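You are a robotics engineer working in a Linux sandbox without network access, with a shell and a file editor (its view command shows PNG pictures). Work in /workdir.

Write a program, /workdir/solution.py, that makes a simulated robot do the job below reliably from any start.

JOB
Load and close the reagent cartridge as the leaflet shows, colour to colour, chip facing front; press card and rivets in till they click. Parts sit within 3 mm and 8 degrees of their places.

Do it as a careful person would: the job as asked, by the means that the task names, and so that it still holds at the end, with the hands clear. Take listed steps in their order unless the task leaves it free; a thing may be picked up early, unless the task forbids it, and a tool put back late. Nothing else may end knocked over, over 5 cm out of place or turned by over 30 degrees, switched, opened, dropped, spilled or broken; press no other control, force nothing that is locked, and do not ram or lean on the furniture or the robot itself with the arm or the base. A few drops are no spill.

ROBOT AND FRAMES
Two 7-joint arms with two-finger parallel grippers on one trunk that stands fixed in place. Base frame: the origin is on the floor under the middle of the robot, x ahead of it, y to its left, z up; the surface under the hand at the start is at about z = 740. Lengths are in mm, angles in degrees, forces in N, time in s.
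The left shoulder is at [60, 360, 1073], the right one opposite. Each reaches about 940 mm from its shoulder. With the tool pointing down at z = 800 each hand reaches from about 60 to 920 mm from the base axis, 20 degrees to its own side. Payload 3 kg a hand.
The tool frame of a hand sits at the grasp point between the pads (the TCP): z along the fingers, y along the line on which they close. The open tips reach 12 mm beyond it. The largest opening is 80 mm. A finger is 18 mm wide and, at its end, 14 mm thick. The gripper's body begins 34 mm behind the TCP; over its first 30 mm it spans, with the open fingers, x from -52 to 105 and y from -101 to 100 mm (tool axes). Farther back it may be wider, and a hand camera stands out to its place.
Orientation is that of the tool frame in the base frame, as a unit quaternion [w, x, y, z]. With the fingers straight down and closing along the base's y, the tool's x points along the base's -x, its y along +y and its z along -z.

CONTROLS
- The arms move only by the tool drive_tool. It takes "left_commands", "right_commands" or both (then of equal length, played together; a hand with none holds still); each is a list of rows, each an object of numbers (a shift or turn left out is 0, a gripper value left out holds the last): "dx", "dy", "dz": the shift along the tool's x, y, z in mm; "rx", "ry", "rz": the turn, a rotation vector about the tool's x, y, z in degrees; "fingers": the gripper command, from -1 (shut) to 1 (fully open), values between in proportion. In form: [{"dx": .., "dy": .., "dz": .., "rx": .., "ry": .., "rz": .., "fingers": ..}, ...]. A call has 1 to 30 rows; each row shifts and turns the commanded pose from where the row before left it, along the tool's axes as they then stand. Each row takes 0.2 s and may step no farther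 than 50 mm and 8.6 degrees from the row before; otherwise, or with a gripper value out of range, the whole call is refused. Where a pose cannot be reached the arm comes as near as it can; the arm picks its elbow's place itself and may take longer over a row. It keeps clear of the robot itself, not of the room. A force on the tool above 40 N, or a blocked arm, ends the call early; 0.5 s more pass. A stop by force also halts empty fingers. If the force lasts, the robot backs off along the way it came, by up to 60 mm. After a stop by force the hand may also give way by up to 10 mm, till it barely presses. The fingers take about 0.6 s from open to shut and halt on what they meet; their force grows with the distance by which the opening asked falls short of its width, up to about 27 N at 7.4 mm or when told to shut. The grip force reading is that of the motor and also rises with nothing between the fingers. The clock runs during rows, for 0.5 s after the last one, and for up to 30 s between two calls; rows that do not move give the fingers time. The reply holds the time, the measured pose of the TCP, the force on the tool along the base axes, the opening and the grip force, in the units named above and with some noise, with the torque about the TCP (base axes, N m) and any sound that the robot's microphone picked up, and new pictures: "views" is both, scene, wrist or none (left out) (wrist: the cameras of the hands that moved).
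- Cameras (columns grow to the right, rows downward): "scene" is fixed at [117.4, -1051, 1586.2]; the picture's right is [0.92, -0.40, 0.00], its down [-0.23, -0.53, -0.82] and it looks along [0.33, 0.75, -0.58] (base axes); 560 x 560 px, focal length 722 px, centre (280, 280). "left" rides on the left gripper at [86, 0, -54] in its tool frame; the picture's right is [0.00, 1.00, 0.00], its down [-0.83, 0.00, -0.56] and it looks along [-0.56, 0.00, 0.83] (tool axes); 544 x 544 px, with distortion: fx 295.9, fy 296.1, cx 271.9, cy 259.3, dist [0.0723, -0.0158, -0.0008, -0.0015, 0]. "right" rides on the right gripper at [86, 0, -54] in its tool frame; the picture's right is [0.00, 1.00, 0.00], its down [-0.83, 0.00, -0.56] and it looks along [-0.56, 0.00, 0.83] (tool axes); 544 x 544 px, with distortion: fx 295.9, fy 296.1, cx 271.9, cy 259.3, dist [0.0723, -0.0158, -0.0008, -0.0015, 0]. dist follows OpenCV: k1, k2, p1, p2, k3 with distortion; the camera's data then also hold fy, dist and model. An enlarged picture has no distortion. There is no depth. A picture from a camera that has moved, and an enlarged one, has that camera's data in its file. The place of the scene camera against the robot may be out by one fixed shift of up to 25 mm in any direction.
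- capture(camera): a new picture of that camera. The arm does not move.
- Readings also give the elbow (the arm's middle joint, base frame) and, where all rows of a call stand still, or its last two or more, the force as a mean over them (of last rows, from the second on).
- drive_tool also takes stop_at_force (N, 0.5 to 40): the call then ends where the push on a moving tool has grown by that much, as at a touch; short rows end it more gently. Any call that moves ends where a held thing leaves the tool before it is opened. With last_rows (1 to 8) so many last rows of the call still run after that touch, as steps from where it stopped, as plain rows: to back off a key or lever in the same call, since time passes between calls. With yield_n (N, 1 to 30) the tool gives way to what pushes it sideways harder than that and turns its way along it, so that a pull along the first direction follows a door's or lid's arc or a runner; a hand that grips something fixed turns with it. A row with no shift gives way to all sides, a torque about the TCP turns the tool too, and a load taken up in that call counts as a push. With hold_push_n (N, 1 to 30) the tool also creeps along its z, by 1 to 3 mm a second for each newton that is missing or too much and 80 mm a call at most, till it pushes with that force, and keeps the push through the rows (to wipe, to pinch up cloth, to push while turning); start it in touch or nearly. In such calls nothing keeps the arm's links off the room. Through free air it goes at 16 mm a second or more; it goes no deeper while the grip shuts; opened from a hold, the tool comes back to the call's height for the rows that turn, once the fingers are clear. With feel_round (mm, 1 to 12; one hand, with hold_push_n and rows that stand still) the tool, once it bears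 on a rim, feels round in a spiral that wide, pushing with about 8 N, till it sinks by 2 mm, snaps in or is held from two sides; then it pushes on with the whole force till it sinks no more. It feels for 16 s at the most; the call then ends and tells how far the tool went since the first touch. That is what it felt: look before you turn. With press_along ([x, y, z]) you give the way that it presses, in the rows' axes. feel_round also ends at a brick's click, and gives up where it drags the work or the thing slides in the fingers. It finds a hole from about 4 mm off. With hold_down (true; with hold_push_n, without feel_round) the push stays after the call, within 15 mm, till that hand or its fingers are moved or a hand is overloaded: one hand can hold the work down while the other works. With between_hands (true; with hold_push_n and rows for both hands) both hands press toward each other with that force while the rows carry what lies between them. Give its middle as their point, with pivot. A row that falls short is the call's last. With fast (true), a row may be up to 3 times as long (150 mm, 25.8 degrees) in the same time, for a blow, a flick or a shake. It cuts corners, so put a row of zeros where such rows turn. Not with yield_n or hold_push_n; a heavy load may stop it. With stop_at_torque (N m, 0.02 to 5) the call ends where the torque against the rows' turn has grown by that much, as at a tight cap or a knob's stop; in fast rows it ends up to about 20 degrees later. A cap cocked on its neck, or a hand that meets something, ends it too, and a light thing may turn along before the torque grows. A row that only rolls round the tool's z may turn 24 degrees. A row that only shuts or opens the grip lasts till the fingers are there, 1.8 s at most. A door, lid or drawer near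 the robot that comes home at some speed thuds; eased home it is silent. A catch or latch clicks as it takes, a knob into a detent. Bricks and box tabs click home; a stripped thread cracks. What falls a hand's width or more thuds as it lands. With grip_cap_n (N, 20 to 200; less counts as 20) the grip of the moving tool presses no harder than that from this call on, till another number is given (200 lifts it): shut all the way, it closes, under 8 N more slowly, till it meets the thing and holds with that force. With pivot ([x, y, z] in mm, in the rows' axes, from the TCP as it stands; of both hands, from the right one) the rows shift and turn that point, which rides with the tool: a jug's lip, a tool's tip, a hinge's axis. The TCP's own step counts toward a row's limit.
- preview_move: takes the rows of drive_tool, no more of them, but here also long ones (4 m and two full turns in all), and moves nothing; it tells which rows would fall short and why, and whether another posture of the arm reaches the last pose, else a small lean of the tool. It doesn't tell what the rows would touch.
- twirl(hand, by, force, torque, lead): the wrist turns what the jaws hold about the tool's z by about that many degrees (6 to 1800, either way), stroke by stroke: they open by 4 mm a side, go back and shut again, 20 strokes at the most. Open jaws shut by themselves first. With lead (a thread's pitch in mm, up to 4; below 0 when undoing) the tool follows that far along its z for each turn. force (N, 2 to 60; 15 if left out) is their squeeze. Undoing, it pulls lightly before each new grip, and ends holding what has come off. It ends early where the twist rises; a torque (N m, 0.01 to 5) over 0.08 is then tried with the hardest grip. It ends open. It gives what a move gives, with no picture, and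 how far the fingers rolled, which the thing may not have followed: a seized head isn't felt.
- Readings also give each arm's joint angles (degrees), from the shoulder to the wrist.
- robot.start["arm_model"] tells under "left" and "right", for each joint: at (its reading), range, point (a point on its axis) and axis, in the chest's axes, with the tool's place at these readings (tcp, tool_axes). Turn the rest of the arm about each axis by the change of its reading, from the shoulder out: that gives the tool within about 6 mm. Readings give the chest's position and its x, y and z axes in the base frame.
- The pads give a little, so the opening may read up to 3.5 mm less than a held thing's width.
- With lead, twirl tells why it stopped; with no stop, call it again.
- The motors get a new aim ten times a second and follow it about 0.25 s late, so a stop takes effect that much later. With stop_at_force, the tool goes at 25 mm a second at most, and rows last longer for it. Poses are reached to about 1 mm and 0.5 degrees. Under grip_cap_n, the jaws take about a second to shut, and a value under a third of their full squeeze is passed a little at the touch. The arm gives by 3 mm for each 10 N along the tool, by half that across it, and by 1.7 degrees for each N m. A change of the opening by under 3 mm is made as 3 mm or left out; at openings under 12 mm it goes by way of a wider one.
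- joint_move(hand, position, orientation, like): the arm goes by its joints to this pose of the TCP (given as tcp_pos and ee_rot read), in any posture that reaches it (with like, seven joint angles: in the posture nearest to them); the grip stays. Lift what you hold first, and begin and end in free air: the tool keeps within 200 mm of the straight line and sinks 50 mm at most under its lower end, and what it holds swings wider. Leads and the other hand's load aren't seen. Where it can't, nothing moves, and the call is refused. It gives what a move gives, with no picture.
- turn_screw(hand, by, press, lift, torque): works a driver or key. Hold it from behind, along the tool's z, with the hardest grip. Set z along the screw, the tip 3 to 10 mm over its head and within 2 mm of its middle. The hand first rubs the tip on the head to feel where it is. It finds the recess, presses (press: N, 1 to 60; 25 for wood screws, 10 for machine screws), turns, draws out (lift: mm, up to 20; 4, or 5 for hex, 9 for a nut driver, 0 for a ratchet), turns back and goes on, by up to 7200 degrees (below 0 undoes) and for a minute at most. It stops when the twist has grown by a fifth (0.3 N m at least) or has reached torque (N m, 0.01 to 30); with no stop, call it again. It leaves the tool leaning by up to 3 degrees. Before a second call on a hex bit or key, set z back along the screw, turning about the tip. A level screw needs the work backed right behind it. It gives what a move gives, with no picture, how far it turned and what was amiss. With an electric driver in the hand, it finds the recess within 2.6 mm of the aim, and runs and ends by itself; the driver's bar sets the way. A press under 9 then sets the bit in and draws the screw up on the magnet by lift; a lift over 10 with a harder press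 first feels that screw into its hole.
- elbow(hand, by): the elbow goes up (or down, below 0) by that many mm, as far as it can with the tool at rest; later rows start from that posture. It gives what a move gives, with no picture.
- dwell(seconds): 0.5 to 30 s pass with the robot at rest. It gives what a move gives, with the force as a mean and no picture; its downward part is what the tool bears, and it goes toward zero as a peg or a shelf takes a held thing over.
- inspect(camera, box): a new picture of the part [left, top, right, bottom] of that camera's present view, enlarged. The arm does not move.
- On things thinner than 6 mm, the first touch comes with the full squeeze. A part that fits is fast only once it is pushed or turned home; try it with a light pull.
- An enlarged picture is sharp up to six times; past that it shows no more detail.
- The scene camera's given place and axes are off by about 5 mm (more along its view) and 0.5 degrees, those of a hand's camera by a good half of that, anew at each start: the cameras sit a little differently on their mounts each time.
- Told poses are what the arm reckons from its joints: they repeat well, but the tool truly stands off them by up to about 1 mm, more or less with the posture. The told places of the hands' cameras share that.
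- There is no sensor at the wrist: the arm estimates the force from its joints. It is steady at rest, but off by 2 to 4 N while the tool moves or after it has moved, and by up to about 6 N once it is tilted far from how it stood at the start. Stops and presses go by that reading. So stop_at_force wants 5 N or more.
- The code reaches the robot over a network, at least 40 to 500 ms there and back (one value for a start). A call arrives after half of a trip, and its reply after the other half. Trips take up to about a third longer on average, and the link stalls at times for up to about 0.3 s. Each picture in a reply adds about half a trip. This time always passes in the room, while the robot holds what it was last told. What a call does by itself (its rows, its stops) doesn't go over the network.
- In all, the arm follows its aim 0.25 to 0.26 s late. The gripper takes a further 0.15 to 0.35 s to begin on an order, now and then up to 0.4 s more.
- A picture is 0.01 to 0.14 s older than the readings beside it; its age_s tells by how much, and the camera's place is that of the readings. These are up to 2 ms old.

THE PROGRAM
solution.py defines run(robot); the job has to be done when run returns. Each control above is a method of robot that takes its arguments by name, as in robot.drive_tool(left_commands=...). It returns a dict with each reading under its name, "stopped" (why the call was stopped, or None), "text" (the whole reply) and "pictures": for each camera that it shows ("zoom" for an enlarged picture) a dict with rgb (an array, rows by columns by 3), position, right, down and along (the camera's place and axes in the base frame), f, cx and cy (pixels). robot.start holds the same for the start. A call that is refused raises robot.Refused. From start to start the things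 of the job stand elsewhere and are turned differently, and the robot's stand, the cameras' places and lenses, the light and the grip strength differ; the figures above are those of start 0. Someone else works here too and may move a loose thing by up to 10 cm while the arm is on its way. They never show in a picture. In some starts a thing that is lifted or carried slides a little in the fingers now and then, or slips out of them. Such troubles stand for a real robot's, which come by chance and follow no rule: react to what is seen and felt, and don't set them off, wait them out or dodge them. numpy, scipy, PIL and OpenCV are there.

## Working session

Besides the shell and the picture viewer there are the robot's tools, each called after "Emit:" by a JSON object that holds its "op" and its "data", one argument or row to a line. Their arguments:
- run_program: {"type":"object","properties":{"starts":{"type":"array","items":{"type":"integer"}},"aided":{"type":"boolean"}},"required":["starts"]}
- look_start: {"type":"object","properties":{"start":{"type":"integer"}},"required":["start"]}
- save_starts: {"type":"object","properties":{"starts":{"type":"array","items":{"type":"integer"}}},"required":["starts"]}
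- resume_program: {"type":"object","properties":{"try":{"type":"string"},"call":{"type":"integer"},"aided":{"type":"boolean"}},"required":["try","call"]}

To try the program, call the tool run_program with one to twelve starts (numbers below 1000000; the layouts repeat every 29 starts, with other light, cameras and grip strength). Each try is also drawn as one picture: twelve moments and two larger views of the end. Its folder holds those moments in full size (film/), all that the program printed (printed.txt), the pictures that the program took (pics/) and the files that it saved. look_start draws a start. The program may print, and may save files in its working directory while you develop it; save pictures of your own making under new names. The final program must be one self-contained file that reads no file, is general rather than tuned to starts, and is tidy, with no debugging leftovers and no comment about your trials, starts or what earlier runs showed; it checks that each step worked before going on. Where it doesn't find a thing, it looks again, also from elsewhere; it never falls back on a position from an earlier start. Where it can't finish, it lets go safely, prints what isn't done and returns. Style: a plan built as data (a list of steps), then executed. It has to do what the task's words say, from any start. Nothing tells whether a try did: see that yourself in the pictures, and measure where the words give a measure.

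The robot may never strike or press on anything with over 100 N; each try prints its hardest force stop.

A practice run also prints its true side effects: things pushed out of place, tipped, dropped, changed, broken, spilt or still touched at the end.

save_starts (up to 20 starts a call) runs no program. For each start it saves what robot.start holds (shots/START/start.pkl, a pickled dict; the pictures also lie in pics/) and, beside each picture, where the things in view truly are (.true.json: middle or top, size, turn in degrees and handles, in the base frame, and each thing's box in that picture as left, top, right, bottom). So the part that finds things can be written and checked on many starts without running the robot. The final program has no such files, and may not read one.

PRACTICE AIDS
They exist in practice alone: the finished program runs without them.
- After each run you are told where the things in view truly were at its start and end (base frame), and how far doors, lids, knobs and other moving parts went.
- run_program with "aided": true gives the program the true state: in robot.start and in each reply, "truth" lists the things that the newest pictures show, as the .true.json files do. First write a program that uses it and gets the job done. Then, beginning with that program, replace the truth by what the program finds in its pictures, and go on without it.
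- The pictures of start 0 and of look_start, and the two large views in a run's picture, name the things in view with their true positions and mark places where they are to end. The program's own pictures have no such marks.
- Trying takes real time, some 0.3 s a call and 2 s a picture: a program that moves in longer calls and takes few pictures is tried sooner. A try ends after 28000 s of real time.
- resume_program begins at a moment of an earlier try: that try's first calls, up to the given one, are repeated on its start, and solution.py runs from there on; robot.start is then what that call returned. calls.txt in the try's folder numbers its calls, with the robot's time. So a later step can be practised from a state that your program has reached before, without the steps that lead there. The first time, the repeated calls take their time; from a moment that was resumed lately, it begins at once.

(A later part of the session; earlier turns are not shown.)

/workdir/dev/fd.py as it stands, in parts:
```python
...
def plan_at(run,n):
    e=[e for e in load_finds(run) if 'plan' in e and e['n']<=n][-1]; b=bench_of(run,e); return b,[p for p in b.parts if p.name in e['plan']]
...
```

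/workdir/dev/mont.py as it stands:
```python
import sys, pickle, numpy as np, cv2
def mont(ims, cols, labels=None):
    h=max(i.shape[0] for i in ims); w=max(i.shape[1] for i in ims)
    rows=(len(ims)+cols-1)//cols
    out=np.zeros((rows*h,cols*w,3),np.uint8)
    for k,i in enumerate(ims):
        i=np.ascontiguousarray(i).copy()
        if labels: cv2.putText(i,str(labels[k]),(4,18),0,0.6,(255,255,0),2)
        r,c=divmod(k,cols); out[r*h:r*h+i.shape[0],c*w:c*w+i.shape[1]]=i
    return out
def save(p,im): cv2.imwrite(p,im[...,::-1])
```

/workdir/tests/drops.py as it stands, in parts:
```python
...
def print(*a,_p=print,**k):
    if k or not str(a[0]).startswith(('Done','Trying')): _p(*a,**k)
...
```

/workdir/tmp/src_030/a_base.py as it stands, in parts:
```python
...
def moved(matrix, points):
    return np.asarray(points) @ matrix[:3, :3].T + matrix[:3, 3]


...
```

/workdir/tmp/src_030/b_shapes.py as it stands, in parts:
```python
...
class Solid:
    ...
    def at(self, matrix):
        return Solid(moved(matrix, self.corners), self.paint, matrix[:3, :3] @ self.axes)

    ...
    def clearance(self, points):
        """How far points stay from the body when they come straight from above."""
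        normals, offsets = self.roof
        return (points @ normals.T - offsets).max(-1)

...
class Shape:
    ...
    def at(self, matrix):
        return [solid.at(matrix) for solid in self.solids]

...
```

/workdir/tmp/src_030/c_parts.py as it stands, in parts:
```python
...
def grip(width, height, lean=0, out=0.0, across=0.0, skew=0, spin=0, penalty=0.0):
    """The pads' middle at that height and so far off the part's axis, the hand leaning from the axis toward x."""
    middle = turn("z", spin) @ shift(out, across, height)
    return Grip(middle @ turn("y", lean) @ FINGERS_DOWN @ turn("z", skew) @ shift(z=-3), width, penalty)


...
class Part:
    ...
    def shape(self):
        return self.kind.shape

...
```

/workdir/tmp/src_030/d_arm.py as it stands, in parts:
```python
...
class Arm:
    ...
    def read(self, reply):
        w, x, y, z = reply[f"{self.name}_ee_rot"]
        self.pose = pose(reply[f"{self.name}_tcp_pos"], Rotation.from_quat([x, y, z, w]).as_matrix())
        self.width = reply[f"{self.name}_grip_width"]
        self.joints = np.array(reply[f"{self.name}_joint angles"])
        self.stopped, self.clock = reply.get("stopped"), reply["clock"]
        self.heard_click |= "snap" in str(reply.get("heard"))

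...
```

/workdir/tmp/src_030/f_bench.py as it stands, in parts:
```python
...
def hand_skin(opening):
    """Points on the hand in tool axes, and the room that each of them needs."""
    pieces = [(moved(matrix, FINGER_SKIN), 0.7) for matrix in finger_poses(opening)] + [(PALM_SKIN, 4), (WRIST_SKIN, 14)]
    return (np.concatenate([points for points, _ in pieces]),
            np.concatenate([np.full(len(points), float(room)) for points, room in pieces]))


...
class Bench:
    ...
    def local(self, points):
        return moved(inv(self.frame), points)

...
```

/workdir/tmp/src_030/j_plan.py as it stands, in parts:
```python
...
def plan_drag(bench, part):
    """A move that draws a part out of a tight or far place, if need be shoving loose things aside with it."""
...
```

```bash
cd /workdir && export OMP_NUM_THREADS=1 OPENBLAS_NUM_THREADS=1 && cat dev/fd.py | head -70; cat dev/fv.py; ls runs/030_start41/pics | awk -F_ '$1>=385 && $1<=425' | head -30; cat src/f_bench.py
```

```text
"helpers for finds.pkl"
def load_finds(run):
    out=[]
    with open(f'/workdir/runs/{run}/finds.pkl','rb') as f:
        while True:
            try: out.append(pickle.load(f))
            except EOFError: return out
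def bench_of(run,e):
    s=int(run.split('start')[1])%29; b=Bench(start_of(s),make_parts()); b.frame,b.board,b.leaflet=e['frame'],e['board'],e['leaflet']
    for p,(T,tr) in zip(b.parts,e['parts']): p.pose,p.trace=T,tr
    if 'hands' in e: b.hands=[a for n in e['hands'] for a in b.arms if a.name==n]
    return b
def find_at(run,n):
    e=[e for e in load_finds(run) if 'pics' in e and e['n']<=n][-1]; return bench_of(run,e),[repic(q) for q in e['pics']],e
def plan_at(run,n):
    e=[e for e in load_finds(run) if 'plan' in e and e['n']<=n][-1]; b=bench_of(run,e); return b,[p for p in b.parts if p.name in e['plan']]
def why(b,p,T,holdsel=None):
    obs=b.obstacles(p); o=[]
    for i,h in enumerate(p.kind.grips):
        if holdsel and i not in holdsel: continue
        for P in alike(p.kind,T)[:2]:
            t=P@h.tool
            if t[2,2]>-.25 or abs(t[2,1])>.6: continue
            pts,nd=hand_skin(least_opening(h,t)); pts=moved(t,pts); c=[(s.clearance(pts)-nd).min() for s in obs]; k=np.argmin(c)
            o.append('g%d %.1f@%s %s'%(i,c[k],b.local(obs[k].centre).round().astype(int),[(a.postures(t[None])[0][0].round().astype(int).tolist(),round(b.effort(a,t[None],obs)[0],1)) for a in b.hands] if c[k]>0 else ''))
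    print('; '.join(o).replace('  ',' ').replace('np.float64','')[:600])
def whydrag(bench,part):
    b=bench; start, obstacles = grounded(bench, part), bench.obstacles(part)
    points = moved(start, part.shape.skin)
    top = points[points[:, 2] > points[:, 2].max() - 1].mean(0); print(b.local(top),b.local(start[:3,3]),angle(start[:3,2],UP))
    cl=np.array([o.clearance(points).min() for o in obstacles]); print('inside',[(b.local(obstacles[k].centre).round(),cl[k].round(1)) for k in np.argsort(cl)[:3]])
    ways = np.concatenate([length * circle(16) @ bench.frame[:3, :3].T for length in (16, 32)])
    print(np.isfinite(sum(crowding(points + share * ways[:, None], -2.0, obstacles) for share in np.arange(1, 6) / 5)).astype(int))
    spot = inv(start) @ pose(top, bench.frame[:3, :3])
    tips=[Grip(spot @ turn("z", yaw) @ turn("y", lean) @ FINGERS_DOWN @ shift(-x, -y, -12), 0) for lean,x in [(0, 0), (0, -7), (0, 7), (12, -9), (25, -9), (45, -9), (65, -9), (-25, 9)] for y in (0,-10,10) for yaw in np.arange(0,360,22.5)]
    print('tips',len(holds(bench, start[None], list(itertools.product(bench.hands, tips)), obstacles)))
def odd(run,n,name,trace=None,k=4):
    "leaning search on recorded pictures"
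    b,pics,e=find_at(run,n); p=[p for p in b.parts if p.name==name][0]; p.pose=None
    if trace is not None: p.trace=pose(b.point(*trace))
    c=b.point(*last_seen(b,p),35); pics=sorted([q for q in pics if q.shows(c)],key=lambda q:norm(q.project(c)[0]/q.size-.5))[:k]
    t=time.time(); G=list(itertools.islice(leaning_guesses(b,p,pics),200)); t1=time.time(); S=sight(b,[p],pics,[G]); identify(b,[p],pics,[[s[0][0].pose for s in S]])
    tr=[b.local(x[1]).round() for T in e['truth'][-3:] for x in T[1] if name.split()[-1] in x[0] and (not p.colour or p.colour in x[0])][:1]
    print(run,n,name,len(pics),'%d+%ds'%(t1-t,time.time()-t1),[(round(s[0][0].quality,2),b.local(moved(s[0][0].pose,p.shape.centre)).round().tolist(),round(angle(s[0][0].pose[:3,2],UP))) for s in S[:3]],'->',p.pose is not None and b.local(p.middle).round(),'true',tr)
    return np.hstack(crops(pics,p.middle if p.pose is not None else b.point(*tr[0]) if tr else c,p.shape.radius+15,[(p.shape,p.pose)] if p.pose is not None else [],n=3,size=200,others=b.obstacles(p)))
def play(b,p,n=7):
    g={}; exec(open('/workdir/dev/mc.py').read().split("def land")[0].split('cv2.setNumThreads(1)')[1],globals()); out=[]
    for _ in range(n):
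        try: mm=next_move(b,[p]); mm.drags or carry(b,mm)
        except Trouble as e: out.append(str(e)[:9]); break
        out.append(('d%s'%b.local(moved(mm.goal,p.shape.centre))[:2].round() if mm.drags else 'S' if mm.seats else 'h' if mm.part is p else 'o')+'%d'%mm.cost); apply(b,mm)
        if b.is_seated(p): break
    return ' '.join(out)
def talk(b,p,n=6):
    g={}; exec(open('/workdir/dev/mc.py').read().split("def land")[0].split('cv2.setNumThreads(1)')[1],globals())
    f=lambda D:' '.join('%s%d:%.0f'%(a.name[0],p.kind.grips.index(h),c[0]) for (a,h),c in D.items())
    print(' seat',f(seat_goals(b,p,all_choices(b,p))))
    for _ in range(n):
        print('  at',b.local(p.middle).round(),'axis',(p.pose[:3,2]@b.frame[:3,:3]).round(1),'fz %.1f'%-p.pose[2,1],'starts',f(starts_for(b,p))[:90],end=' -> ')
        try: mm=next_move(b,[p])
        except Trouble as e: print(e); break
        print('drag' if mm.drags else (mm.arm.name,mm.part.kind.grips.index(mm.grip),'SEAT' if mm.seats else round(angle(mm.goal[:3,2],UP))),round(mm.cost)); apply(b,mm)
        if b.is_seated(p): break
"fv.py run n[:ctx] ... -> tmp/a.png"
exec(open('/workdir/dev/lib.py').read())
F=load_fits(sys.argv[1]); ims=[]
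for a in sys.argv[2:]:
    n,_,c=a.partition(':'); ims.append(fit_view([e for e in F if e['n']==int(n) and c in e['ctx']][0],int(os.environ.get('SZ',440))))
C=min(4,len(ims)); ims+=[0*ims[0]]*(-len(ims)%C)
cv2.imwrite('/workdir/tmp/a.png',np.vstack([np.hstack(ims[i:i+C]) for i in range(0,len(ims),C)])[...,::-1])
391_zoom.json
391_zoom.png
397_zoom.json
397_zoom.png
400_zoom.json
400_zoom.png
406_zoom.json
406_zoom.png
413_zoom.json
413_zoom.png
417_zoom.json
417_zoom.png


# ---------------------------------------------------------------- getting about

FINGER_SKIN, PALM_SKIN, WRIST_SKIN = skin(FINGER, 4), skin(PALM[:5], 10), skin(PALM[5:], 20)
CRUISE_HEIGHT = TABLE_HEIGHT + 100     # the least for an empty hand
MARGIN = 12                            # kept all round the hand and its load on their way
SLIDE = 6                              # kept below them as well, since a load may slide in the fingers


def hand_skin(opening):
    """Points on the hand in tool axes, and the room that each of them needs."""
    pieces = [(moved(matrix, FINGER_SKIN), 0.7) for matrix in finger_poses(opening)] + [(PALM_SKIN, 4), (WRIST_SKIN, 14)]
    return (np.concatenate([points for points, _ in pieces]),
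            np.concatenate([np.full(len(points), float(room)) for points, room in pieces]))


def crowding(points, needs, obstacles, comfort=5.0):
    """For each row of points, how tight it is among the obstacles: 0 with room to spare, inf with too little."""
    count, width = points.shape[:2]
    tightness, points = np.zeros(count), points.reshape(-1, 3)
    needs = np.broadcast_to(needs, (count, width)).ravel()
    reach = needs + comfort
    depth = points[:, 2] - reach
    places = np.arange(len(points))
    for solid in sorted(obstacles, key=lambda solid: -solid.high[2]):
        places = places[(depth[places] < solid.high[2]) & np.isfinite(tightness)[places // width]]
        near = places
        for axis in (0, 1):
            values = points[near, axis]
            near = near[(values > solid.low[axis] - reach[near]) & (values < solid.high[axis] + reach[near])]
        if len(near):
            room = np.full(count, comfort)
            np.minimum.at(room, near // width, solid.clearance(points[near]) - needs[near])
            tightness += np.where(room < 0, np.inf, (1 - room / comfort) ** 2)
    return tightness


def carried(tools, points):
    """The points as they lie with each of the poses."""
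    return points @ tools[:, :3, :3].transpose(0, 2, 1) + tools[:, None, :3, 3]


class Relief:
    """For each place, the height above which there is the margin to all obstacles."""
    CELL, CORNER, SIZE = 4, np.array([-100, -1300]), np.array([350, 650])

    def __init__(self, obstacles):
        heights = np.zeros(self.SIZE, "f4")
        for solid in obstacles:
            area = tuple(map(slice, self.cells(solid.low), self.cells(solid.high) + 1))
            places = np.moveaxis(np.mgrid[area], 0, -1) * self.CELL + self.CORNER
            heights[area] = np.maximum(heights[area], solid.top(places))
        disc = cv2.getStructuringElement(cv2.MORPH_ELLIPSE, (2 * MARGIN // self.CELL + 1,) * 2)
        self.heights = cv2.dilate(heights, disc) + MARGIN

    def cells(self, points):
        return np.rint((points[..., :2] - self.CORNER) / self.CELL).astype(int).clip(0, self.SIZE - 1)

    def lift(self, points):
        """For each row of points, by how much it has to be raised."""
        cells = self.cells(points)
        return (self.heights[cells[..., 0], cells[..., 1]] - points[..., 2]).max(1)


class Bench:
    """What is known of the work place, and how the hands get about in it."""

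    def __init__(self, robot, parts):
        self.robot, self.parts = robot, parts
        self.arms = [Arm(robot, name) for name in ("left", "right")]
        self.hands = list(self.arms)      # the arms that are fit for work
        self.frame = self.leaflet = None  # the poses of the cartridge and the leaflet
        self.board = None                # that of the mat with its racks, on which the cartridge has some play
        self.move = None                 # the move that was begun last
        self.album = []                  # the pictures of the present search

    def point(self, u, v, w=0.0):
        return moved(self.frame, (u, v, w))

    def local(self, points):
        return moved(inv(self.frame), points)

    def furniture(self):
        if self.frame is None:
            return []
        board = self.frame if self.board is None else self.board
        fixed = [solid.at(board) for solid in (TABLE, MAT, PARTITION, *FIXTURES.solids)] + CARTRIDGE.at(self.frame)
        return fixed + (LEAFLET.at(self.leaflet) if self.leaflet is not None else [])

    def loose(self, *without):
        return [solid for part in self.parts if part.pose is not None and part not in without
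                for solid in part.shape.at(self.frame @ part.seat if self.is_seated(part) else part.pose)]

    def obstacles(self, *without):
        return self.furniture() + self.loose(*without)

    def misfit(self, part):
        """How far the part is from its seat: sideways (mm), upward (mm) and in angle."""
        if part.pose is None:
            return np.full(3, np.inf)
        offset = inv(self.frame @ part.seat) @ part.pose
        away = moved(offset, part.shape.centre) - part.shape.centre
        span = part.kind.symmetry
        twist = (heading(offset[:, 0]) + span / 2) % span - span / 2 if span else 0
        above = (moved(offset, part.shape.corners) - part.shape.corners)[:, 2].max()
        return np.array([norm(away[:2]), above, np.hypot(angle(offset[:3, 2], UP), twist)])

    def is_seated(self, part):
        return bool((abs(self.misfit(part)) < (4.5, 2.8, 6)).all())

    def floor(self, point, solids):
        """The height of what lies under the point, edges aside."""
        below = [solid.high[2] for solid in solids
                 if norm(solid.centre[:2] - point[:2]) < solid.radius and solid.clearance(point * [1, 1, 0]) < -2]
        return max(below, default=0.0)

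    def effort(self, arm, tools, obstacles):
        """How awkward each pose is for the arm itself; inf where it cannot take it."""
        _, awkward, forearm = arm.postures(tools)
        return awkward + crowding(forearm, 72.0, obstacles, comfort=40.0)

    def park(self, arm):
        if not arm.parked:
            self.travel(arm, arm.upright([470, 780 * np.sign(arm.shoulder[1]), 1020], arm.roll(arm.aim)), alone=False)
            arm.parked = True

    def free_route(self, arm, target, load):
        """A way to above the target that stays clear of everything.

        A load goes slowly, and where it would not fall far or out of reach.
        """
        obstacles = self.obstacles()
        relief, direct = Relief(obstacles), arm.route(target, 24 if len(load) else 40)
        points = np.r_[hand_skin(arm.width)[0][::2], load]
        if not len(load):
            direct[:, 2, 3] = np.maximum(direct[:, 2, 3], CRUISE_HEIGHT)
        steps = np.arange(len(direct))
        kept = [0, -1] if len(load) else steps
        slopes = 12 * np.maximum(abs(steps - steps[:, None]) - 0.5, 0)
        routes = []
        for swerves in itertools.product((0, -30, 30, -60, 60, -100, -150) if len(load) else (0, -70, -150), repeat=2):
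            tools = direct.copy()
            tools[:, 0, 3] += np.interp(steps / steps[-1], (0, 0.25, 0.75, 1), (0, *swerves, 0))
            tools = arm.drawn_in(tools)
            lifts = relief.lift(carried(tools, points)) + SLIDE
            lifts[kept] = np.maximum(lifts[kept], 0)
            tools[:, 2, 3] = (tools[:, 2, 3] + lifts - slopes).max(1)
            astray = np.maximum(abs(self.local(tools[:, :3, 3])[:, 1] + 90) - 110, 0).mean() if len(load) else 0
            cost = tools[:, 2, 3].mean() + 0.06 * np.abs(swerves).sum() + 0.4 * astray
            routes += [(cost + lift, raised(tools, lift)) for lift in (0, 40, 100, 200)]
        for cost, tools in sorted(routes, key=lambda route: route[0]):
            if cost < CRUISE_HEIGHT + 450 and np.isfinite(crowding(arm.postures(tools)[2], 70.0, obstacles)).all():
                return tools
        raise Trouble(f"the {arm.name} hand finds no free way")

    def travel(self, arm, target, load=np.zeros((0, 3)), alone=True):
        """Bring the tool to the pose from above, with the load (points in tool axes) clear of everything."""
        if alone:
            self.park(self.arms[arm is self.arms[0]])
        for again in (False, True):
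            if again or not len(load):
                arm.unwind(max(arm.aim[2, 3] - 10, CRUISE_HEIGHT + 40))
            first, *onward = self.free_route(arm, target, load)
            arm.drive(first, *[None] * int(first[2, 3] - arm.aim[2, 3] > 3), *onward, None, target, None, step=48)
            if arm.stopped:
                raise Trouble(f"a move was {arm.stopped.split(';')[0]}")
            if arm.is_at(target):
                return
        raise Trouble(f"the {arm.name} hand cannot reach its place")

    def viewpoint(self, arm, target, distance, roll, slant):
        """The pose with the fingers down from which the camera sees the target at that slant from above."""
        ahead = arm.mount[:3, 3] + distance * turn("y", -slant)[:3, 2]
        tool = arm.upright(target, roll)
        return tool @ shift(*-ahead)

    def look(self, target, radius, roll=0.0, distance=250.0, slant=20.0, arm=None):
        """A picture of the target from above, the hand turned by about that much."""
        obstacles, choices = self.obstacles(), []
        for candidate in [arm] if arm else self.hands:
            offsets = np.array(list(itertools.product((0, 20, -20, 45, -45), (0, 50, 110), (0, 43 - slant))))
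            tools = np.array([self.viewpoint(candidate, target, distance + farther, roll + aside, slant + lower)
                              for aside, farther, lower in offsets])
            points, needs = hand_skin(80)
            costs = (self.effort(candidate, tools, obstacles) + crowding(carried(tools, points), needs + 15, obstacles)
                     + abs(offsets) @ [0.04, 0.01, 0.06] + 0.7 * candidate.parked)
            choices.append((costs.min(), candidate, tools[costs.argmin()]))
        cost, arm, tool = min(choices, key=lambda choice: choice[0])
        if not np.isfinite(cost):
            raise Trouble("no hand can look there")
        self.travel(arm, tool)
        return arm.picture(target, radius)
```

```bash
cd /workdir && export OMP_NUM_THREADS=1 OPENBLAS_NUM_THREADS=1 && cat > tmp/q.py <<'E'
exec(open('/workdir/dev/lib.py').read())
b,ps=plan_at('030_start41',408)
for p in b.parts[11:]: print(p.name,None if p.pose is None else b.local(p.middle).round())
m=plan_drag(b,ps[0]); t=m.start@m.grip.tool; print(b.local(t[:3,3]),t[:3,2]@b.frame[:3,:3],t[:3,0]@b.frame[:3,:3], b.local((m.goal@m.grip.tool)[:3,3]))
pts,nd=hand_skin(0)
for p in b.parts[12:]:
    print(p.name,min(s.clearance(moved(m.goal@m.grip.tool,pts)).min() for s in p.shape.at(p.pose)).round(1))
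b2,_=plan_at('030_start41',422)
for p in b2.parts[11:]: print(p.name,None if p.pose is None else b.local(p.middle).round())
E
python3 tmp/q.py; ls runs/030_start41/pics | grep png | awk -F_ '$1>=385 && $1<=440' | tr '\n' ' '; ls runs/030_start61/pics | grep png | awk -F_ '$1>=560 && $1<=600' | tr '\n' ' '
python3 - <<'E'
import cv2,numpy as np,glob
f=lambda r,n:cv2.resize(cv2.imread(glob.glob(f'/workdir/runs/030_start{r}/pics/{n}_*.png')[0]),(400,400))[::-1,::-1]
a=[int(x.split('/')[-1][:-9]) for x in glob.glob('/workdir/runs/030_start41/pics/*_zoom.png')]; a=sorted(x for x in a if 385<=x<=440)[:8]
b=[int(x.split('/')[-1][:-9]) for x in glob.glob('/workdir/runs/030_start61/pics/*_zoom.png')]; b=sorted(x for x in b if 555<=x<=640)[:4]
I=[f(41,n) for n in a]+[f(61,n) for n in b]; I+=[0*I[0]]*(12-len(I))
cv2.imwrite('/workdir/tmp/a.png',np.vstack([np.hstack(I[i:i+4]) for i in (0,4,8)]))
E
```

```text
chip card [-82. -62.   3.]
library tube [-133.  -78.    6.]
cover [  -1. -142.   12.]
front left rivet [-271.  -35.    8.]
back left rivet [  37. -219.    8.]
front right rivet [-196. -219.    9.]
back right rivet [-441.   56.    0.]
[-83.54 -72.98  19.41] [-0. -0. -1.] [ 0.  1. -0.] [ -46.8  -161.67   19.41]
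library tube 55.8
cover 3.0
front left rivet 160.1
back left rivet 48.0
front right rivet 52.4
back right rivet 258.5
chip card [-81. -68.   0.]
library tube [-133.  -78.    6.]
cover [  31. -200.   12.]
front left rivet [-271.  -35.    8.]
back left rivet None
front right rivet [-196. -219.    9.]
back right rivet [-441.   56.    0.]
391_zoom.png 397_zoom.png 400_zoom.png 406_zoom.png 413_zoom.png 417_zoom.png 426_zoom.png 429_zoom.png 431_zoom.png 433_zoom.png 436_zoom.png 562_zoom.png 572_zoom.png 574_zoom.png 578_zoom.png 585_zoom.png 591_zoom.png 593_zoom.png 599_zoom.png 
```

View /workdir/tmp/a.png

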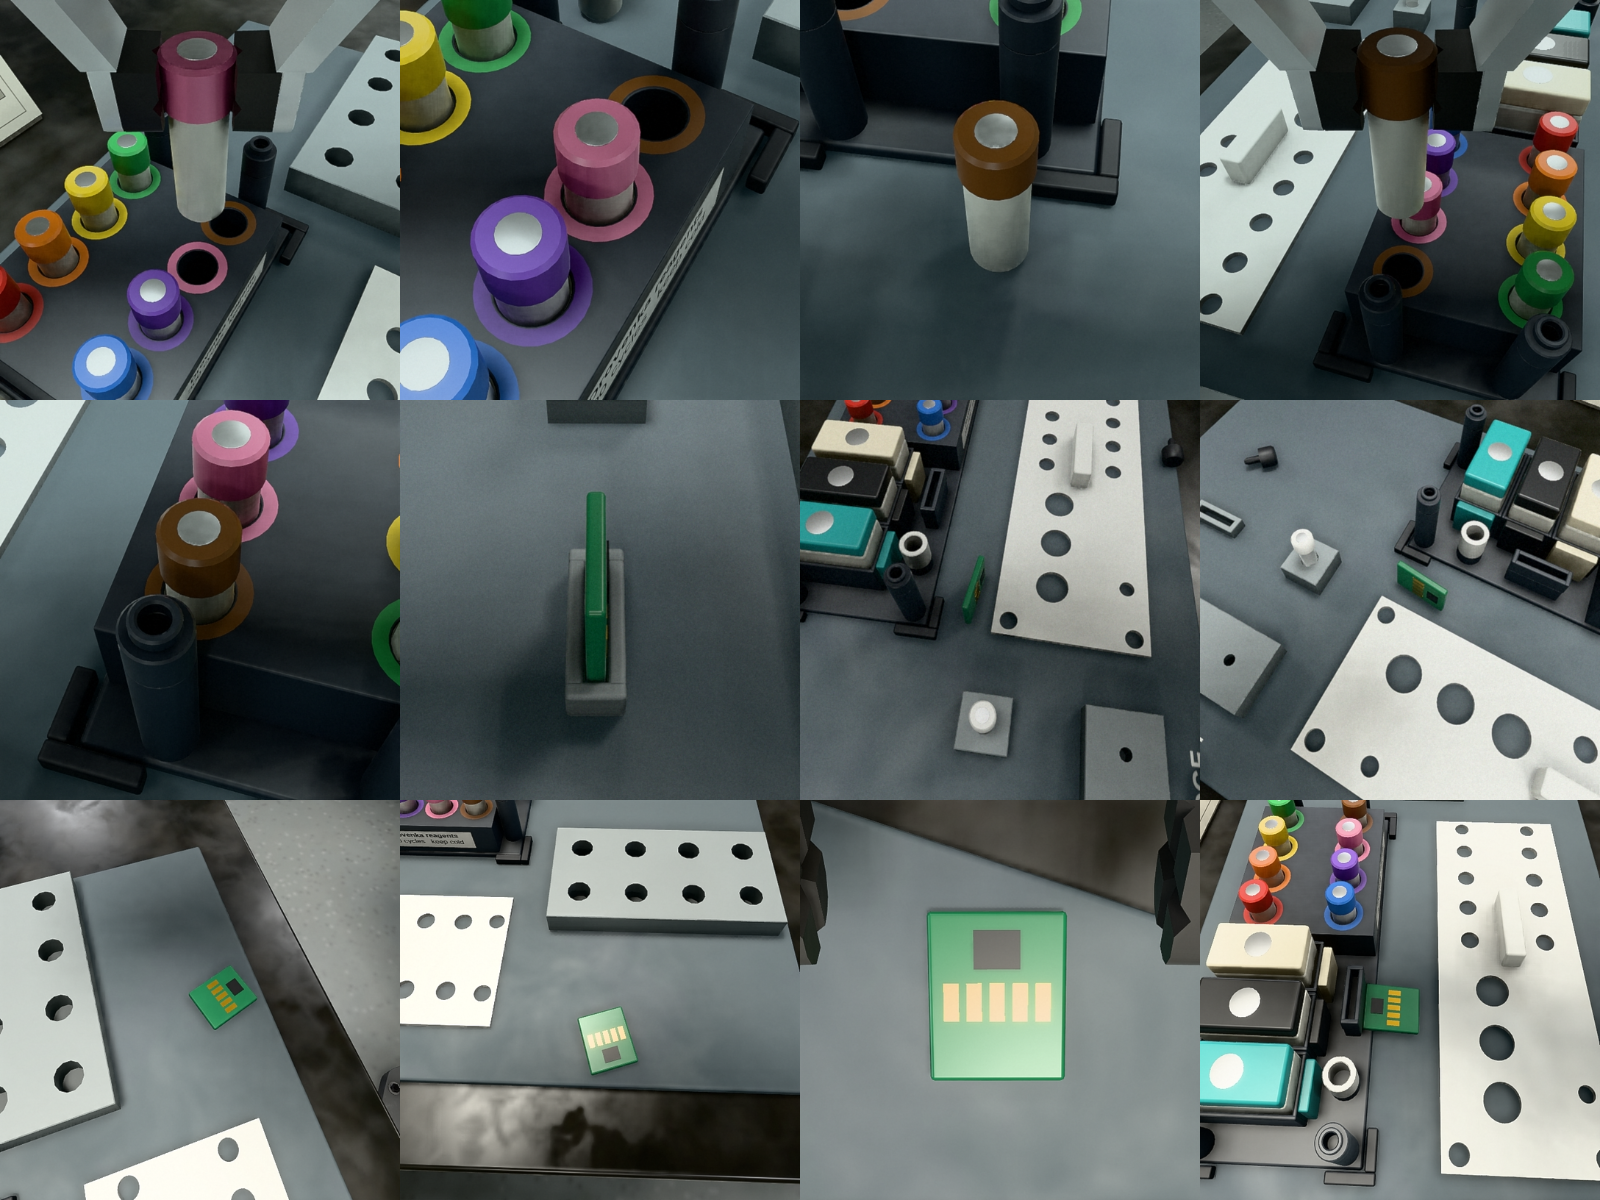

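```bash
cd /workdir && export OMP_NUM_THREADS=1 OPENBLAS_NUM_THREADS=1; sed -n 1,144p src/c_parts.py; sed -n '/def call/,/def picture/p' src/d_arm.py
```

```text
# ---------------------------------------------------------------- the parts

@dataclass(eq=False)
class Grip:
    """How the hand sits on a part."""
    tool: np.ndarray     # in the part's axes
    width: float
    penalty: float = 0.0


def grip(width, height, lean=0, out=0.0, across=0.0, skew=0, spin=0, penalty=0.0):
    """The pads' middle at that height and so far off the part's axis, the hand leaning from the axis toward x."""
    middle = turn("z", spin) @ shift(out, across, height)
    return Grip(middle @ turn("y", lean) @ FINGERS_DOWN @ turn("z", skew) @ shift(z=-3), width, penalty)


def low_grip(width, height, lean, depth, **more):
    """A grip from above on a lying part, the fingertips staying just short of that far below its axis."""
    tilt = np.radians(lean)
    return grip(width, height, lean, max(1.5 + 9 * (abs(np.cos(tilt)) + abs(np.sin(tilt))) - depth, 0), **more)


def round_grips(radius, length, top, side):
    """Grips on the cap of a round part, standing or lying, and clumsier ones that free it from a tight place."""
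    width, depths = 2 * radius, ((radius - 0.5, 1.5), (radius - 4, 3))
    along = ((side - 2, 90), (side + 4, 90), (0.6 * length, 90), (side, 70), (side + 2, 100), (side - 5, 110))
    return [grip(width, top), grip(width, top + 3, penalty=1),
            *[grip(width, top + 2, lean, skew=skew, penalty=1.5) for lean in (20, 40) for skew in (0, 180)],
            *[low_grip(width, side, lean, radius - 0.3) for lean in (60, 70)],
            low_grip(width, side, 48, radius - 0.3, skew=180, penalty=0.9),
            *[low_grip(width, height, lean, depth, skew=skew, penalty=penalty)
              for depth, penalty in depths for skew in (0, 180) for height, lean in along],
            *[low_grip(length, length / 2, 90, depth, across=across, skew=skew, penalty=penalty + 0.5)
              for depth, penalty in depths for across in (-4, 0, 4) for skew in (90, -90)],
            grip(width, length - 14, 150, 3.5, penalty=1)]


def tipped(degrees):
    return turn("y", -degrees)


def sweep(axis, *span):
    return [turn(axis, degrees) for degrees in range(*span)]


UPRIGHT, ON_SIDE, ON_EDGE, ON_HEAD = np.eye(4), tipped(90), turn("x", 90), tipped(180)
END_FOR_END = [UPRIGHT, ON_HEAD]


@dataclass(eq=False)
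class Kind:
    """What parts of one sort share."""
    shape: Shape
    symmetry: int        # the least turn about its own axis, in degrees, that leaves it alike; 0 if it is round
    rests: list          # the attitudes in which it is searched for, the likelier first
    leans: list          # the attitudes in which it may come to lean or stick after a fall
    lookalikes: list     # turns about its middle that leave its outline much the same
    grips: list
    stances: list        # the attitudes in which it may be set down on the way; from a slanting one it topples
    holders: list = ()   # the holes and stands, in bench axes, that hold it upright
    step: int = 2        # how finely pictures are searched for it
    catch: float = 0.0   # how far above its seat the catch begins, if it clicks in


COVERS = Kind(COVER, 360, [UPRIGHT], sweep("x", -48, 49, 8) + sweep("y", -16, 17, 4), [UPRIGHT, turn("z", 180)],
              [*[grip(14, 15, out=4, skew=skew) for skew in (0, 180)],
               *[grip(52, 15, out=18.5, skew=skew, penalty=1) for skew in (90, -90)]], [], step=6)
TANKS = Kind(TANK, 180, [UPRIGHT, ON_SIDE, ON_EDGE], sweep("x", 0, 91, 13) + sweep("y", 12, 91, 13), sweep("x", 0, 360, 90),
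             [grip(56, 45), grip(56, 42, 60, 2), grip(56, 42, 70, 2), grip(56, 14, 150, 3, penalty=1),
              *[grip(56, 46, lean, skew=skew, penalty=1.5) for lean in (20, 40) for skew in (0, 180)],
              *[grip(28, 45, out=out, spin=90, penalty=2) for out in (-15, 0, 15)],
              *[grip(28, 45, lean, 10, skew=skew, spin=90, penalty=2.5) for lean in (20, 40) for skew in (0, 180)],
              *[grip(28, height, lean, 21, skew=skew, spin=90, penalty=3)
                for height, lean in ((48, 25), (48, 45), (48, 65), (7, 120), (7, 145)) for skew in (0, 180)],
              *[grip(56, height, lean, 8, skew=skew, penalty=1.5) for skew in (0, 180)
                for height, lean in ((12, 90), (28, 90), (43, 90), (35, 70), (20, 110), (12, 120))],
              *[grip(55, 27.5, 90, 8, across, skew, penalty=2) for across in (-14, 0, 14) for skew in (90, -90)],
              *[grip(28, height, 90, 17, skew=skew, spin=90, penalty=2) for height in (14, 41) for skew in (0, 180)],
              *[grip(28, 42, lean, 16, spin=90) for lean in (60, 70)]],
             [UPRIGHT, ON_SIDE, ON_EDGE, tipped(100)], step=3)
VIALS = Kind(VIAL, 0, [UPRIGHT, tipped(88.5)], sweep("y", 0, 181, 12), END_FOR_END, round_grips(9, 55, 46, 45),
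             [UPRIGHT, tipped(88.5)], [shift(*hole, 2) for hole in VIAL_HOLES])
TUBES = Kind(TUBE, 0, [UPRIGHT, tipped(88.5)], sweep("y", 0, 181, 12), END_FOR_END, round_grips(6.6, 45, 39, 38),
             [UPRIGHT, tipped(88.5)], [shift(*TUBE_STAND, 2)])
CARDS = Kind(CARD, 360, [UPRIGHT, ON_EDGE],
             sweep("y", 15, 90, 15) + [lean @ edge for lean in sweep("x", 0, 91, 15) for edge in (UPRIGHT, ON_SIDE)],
             [a @ b for a in END_FOR_END for b in (UPRIGHT, turn("z", 180))],
             [*[grip(4, 31, lean, lean / 5, skew=skew, penalty=abs(lean) / 20) for lean in (0, 35, -35) for skew in (0, 180)],
              *[grip(4, 5, 180, skew=skew, penalty=1) for skew in (0, 180)],
              *[low_grip(30, height, lean, 2.5, skew=skew, spin=spin, penalty=penalty)
                for height, lean, skew, penalty in ((32, 59, 0, 0), (30, 70, 0, 1), (32, 42, 180, 1),
                                                    (35.5, 42, 180, 2), (4, 121, 180, 2), (4, 132, 0, 2))
                for spin in (90, -90)],
              *[low_grip(30 + 6 * (skew % 180 > 0), 18, 90, 2.5, skew=skew, spin=spin, penalty=1.5)
                for skew in range(0, 360, 90) for spin in (90, -90)]],
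             [UPRIGHT, ON_EDGE, inv(ON_EDGE), *(raised(turn("x", -14), 11) @ END_FOR_END)], [shift(*CARD_STAND)], catch=4.5)
RIVETS = Kind(RIVET, 0, [ON_SIDE, ON_HEAD, tipped(102)], sweep("y", 0, 181, 18), [UPRIGHT],
              [*round_grips(8.4, 25, 23.5, 22),
               *[low_grip(6, 2.5, 90, 8, skew=skew, penalty=2.5) for skew in (0, 180)]],
              [ON_SIDE, tipped(105)], [shift(*hole, 3.8) for hole in RIVET_HOLES], catch=4)
KINDS = [COVERS, TANKS, VIALS, TUBES, CARDS, RIVETS]

CAP_COLOURS = {"red": (204, 63, 50), "orange": (205, 117, 46), "yellow": (210, 184, 65), "green": (50, 140, 72),
               "blue": (44, 99, 165), "purple": (126, 86, 176), "pink": (227, 142, 167), "brown": (112, 75, 42),
               "teal": (33, 135, 131), "black": (32, 36, 35), "cream": (215, 207, 180)}
CAP_TINTS = {"red": (1.0, 0.28, 0.23), "orange": (1.14, 0.66, 0.23), "yellow": (1.12, 0.98, 0.23), "green": (0.26, 0.76, 0.43),
             "blue": (0.23, 0.54, 0.94), "purple": (0.57, 0.35, 0.88), "pink": (1.1, 0.67, 0.86), "brown": (0.63, 0.42, 0.22)}


@dataclass(eq=False)
class Part:
    """One part: where it belongs (bench axes), and where it is as far as that is known (base axes)."""
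    name: str
    kind: Kind
    seat: np.ndarray
    colour: str = None
    pose: np.ndarray = None
    trace: np.ndarray = None     # the pose that it had when it was last lost
    clicked: bool = False
    dragged: int = 0
    mishaps: list = field(default_factory=list)      # the arm and the grip of each move that went wrong

    @property
    def shape(self):
        return self.kind.shape

    @property
    def middle(self):
        return moved(self.pose, self.shape.centre)

    def lose(self):
        if self.pose is not None:
            self.trace, self.pose = self.pose, None


def make_parts():
    return [*[Part(f"{colour} tank", TANKS, shift(*bay, 4.7), colour) for colour, bay in BAYS.items()],
            *[Part(f"{colour} vial", VIALS, shift(*well, 4.7), colour) for colour, well in WELLS.items()],
            Part("chip card", CARDS, shift(*SLOT, 20)),
            Part("library tube", TUBES, shift(*SOCKET, 15)),
            Part("cover", COVERS, shift(z=61)),
            *[Part(f"{corner} rivet", RIVETS, shift(*post, 52.5)) for corner, post in POSTS.items()]]
    def call(self, rows, **options):
        """Play rows. The robot's own aim drifts from the one kept here, so that is drawn toward the reading."""
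        for first in range(0, len(rows), 30):
            self.read(self.robot.drive_tool(**{f"{self.name}_commands": rows[first:first + 30]}, **options))
            if self.stopped:
                break
        distance, turned_by = gap(self.aim, self.pose)
        astray = self.stopped or distance > 1.5 or turned_by > 1
        self.aim = between(self.aim, self.pose, 1 if astray else 0.4)
        self.parked = False

    def drive(self, *targets, step=40.0, **options):
        """Go along straight lines through the poses; None is a short pause."""
        rows = []
        for target in targets:
            for onward in [self.aim] if target is None else line(self.aim, target, step):
                change, self.aim = inv(self.aim) @ onward, onward
                numbers = [*change[:3, 3], *rotation_vector(change[:3, :3]), self.opening / 40 - 1]
                rows.append(dict(zip(ROW_KEYS, map(float, numbers))))
        self.call(rows, **options)

    def feel(self, target, force=8.0, step=4.0):
        """Go slowly to the pose, or till something is touched; tells how far short the tool stayed."""
        self.drive(target, step=step, stop_at_force=force)
        return gap(self.pose, target)[0]

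    def pushing(self, force):
        """The options of a call that pushes straight down, whichever way the tool leans."""
        return {"hold_push_n": float(force), "press_along": (-self.pose[2, :3]).tolist()}

    def press(self, force, rows=6, **options):
        self.call([{}] * rows, **self.pushing(force), **options)
        self.aim = self.pose

    def rise(self, height):
        """Go straight up to that height. The first step is long: after a push the robot's aim lies deep."""
        for _ in range(3):
            if height - self.pose[2, 3] > 3:
                self.drive(raised(self.aim, height - self.aim[2, 3]), step=49)

    def set_opening(self, opening):
        self.opening = float(np.clip(opening, 0, 80))
        self.call([{"fingers": self.opening / 40 - 1}], grip_cap_n=GRIP_FORCE)

    def jump(self, target, joints):
        """Go by the joints to the pose, in about that posture; tells whether the robot found a way."""
        x, y, z, w = Rotation.from_matrix(target[:3, :3]).as_quat().tolist()
        try:
            self.read(self.robot.joint_move(hand=self.name, position=target[:3, 3].tolist(),
                                            orientation=[w, x, y, z], like=joints.tolist()))
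        except self.robot.Refused:
            return False
        self.aim, self.parked = self.pose, False
        return True

    def unwind(self, height):
        """Straight moves can wind the shoulder's joints up against each other; undo that, staying above that height.

        If it cannot be done on the spot, the upper arm is first stood nearly upright, where those joints turn freely.
        """
        joints = self.postures(self.aim[None])[0][0]
        if abs(joints - self.joints)[:3].max() < 50:
            return
        sag = self.pose[2, 3] - self.kinematics(np.linspace(self.joints, joints, 9))[0][:, 2, 3].min()
        self.rise(height + np.clip(sag, 0, 50) + 10)
        if not self.jump(self.aim, self.postures(self.aim[None])[0][0]):
            for twist in np.linspace(np.clip(self.joints[0], -135, 135), 0, 4):
                joints = np.array([twist, np.copysign(10, self.joints[1]), -twist, 120, 0, 60, self.joints[6]])
                self.jump(self.kinematics(joints[None])[0][0], joints)

    def picture(self, target=None, radius=None):
```

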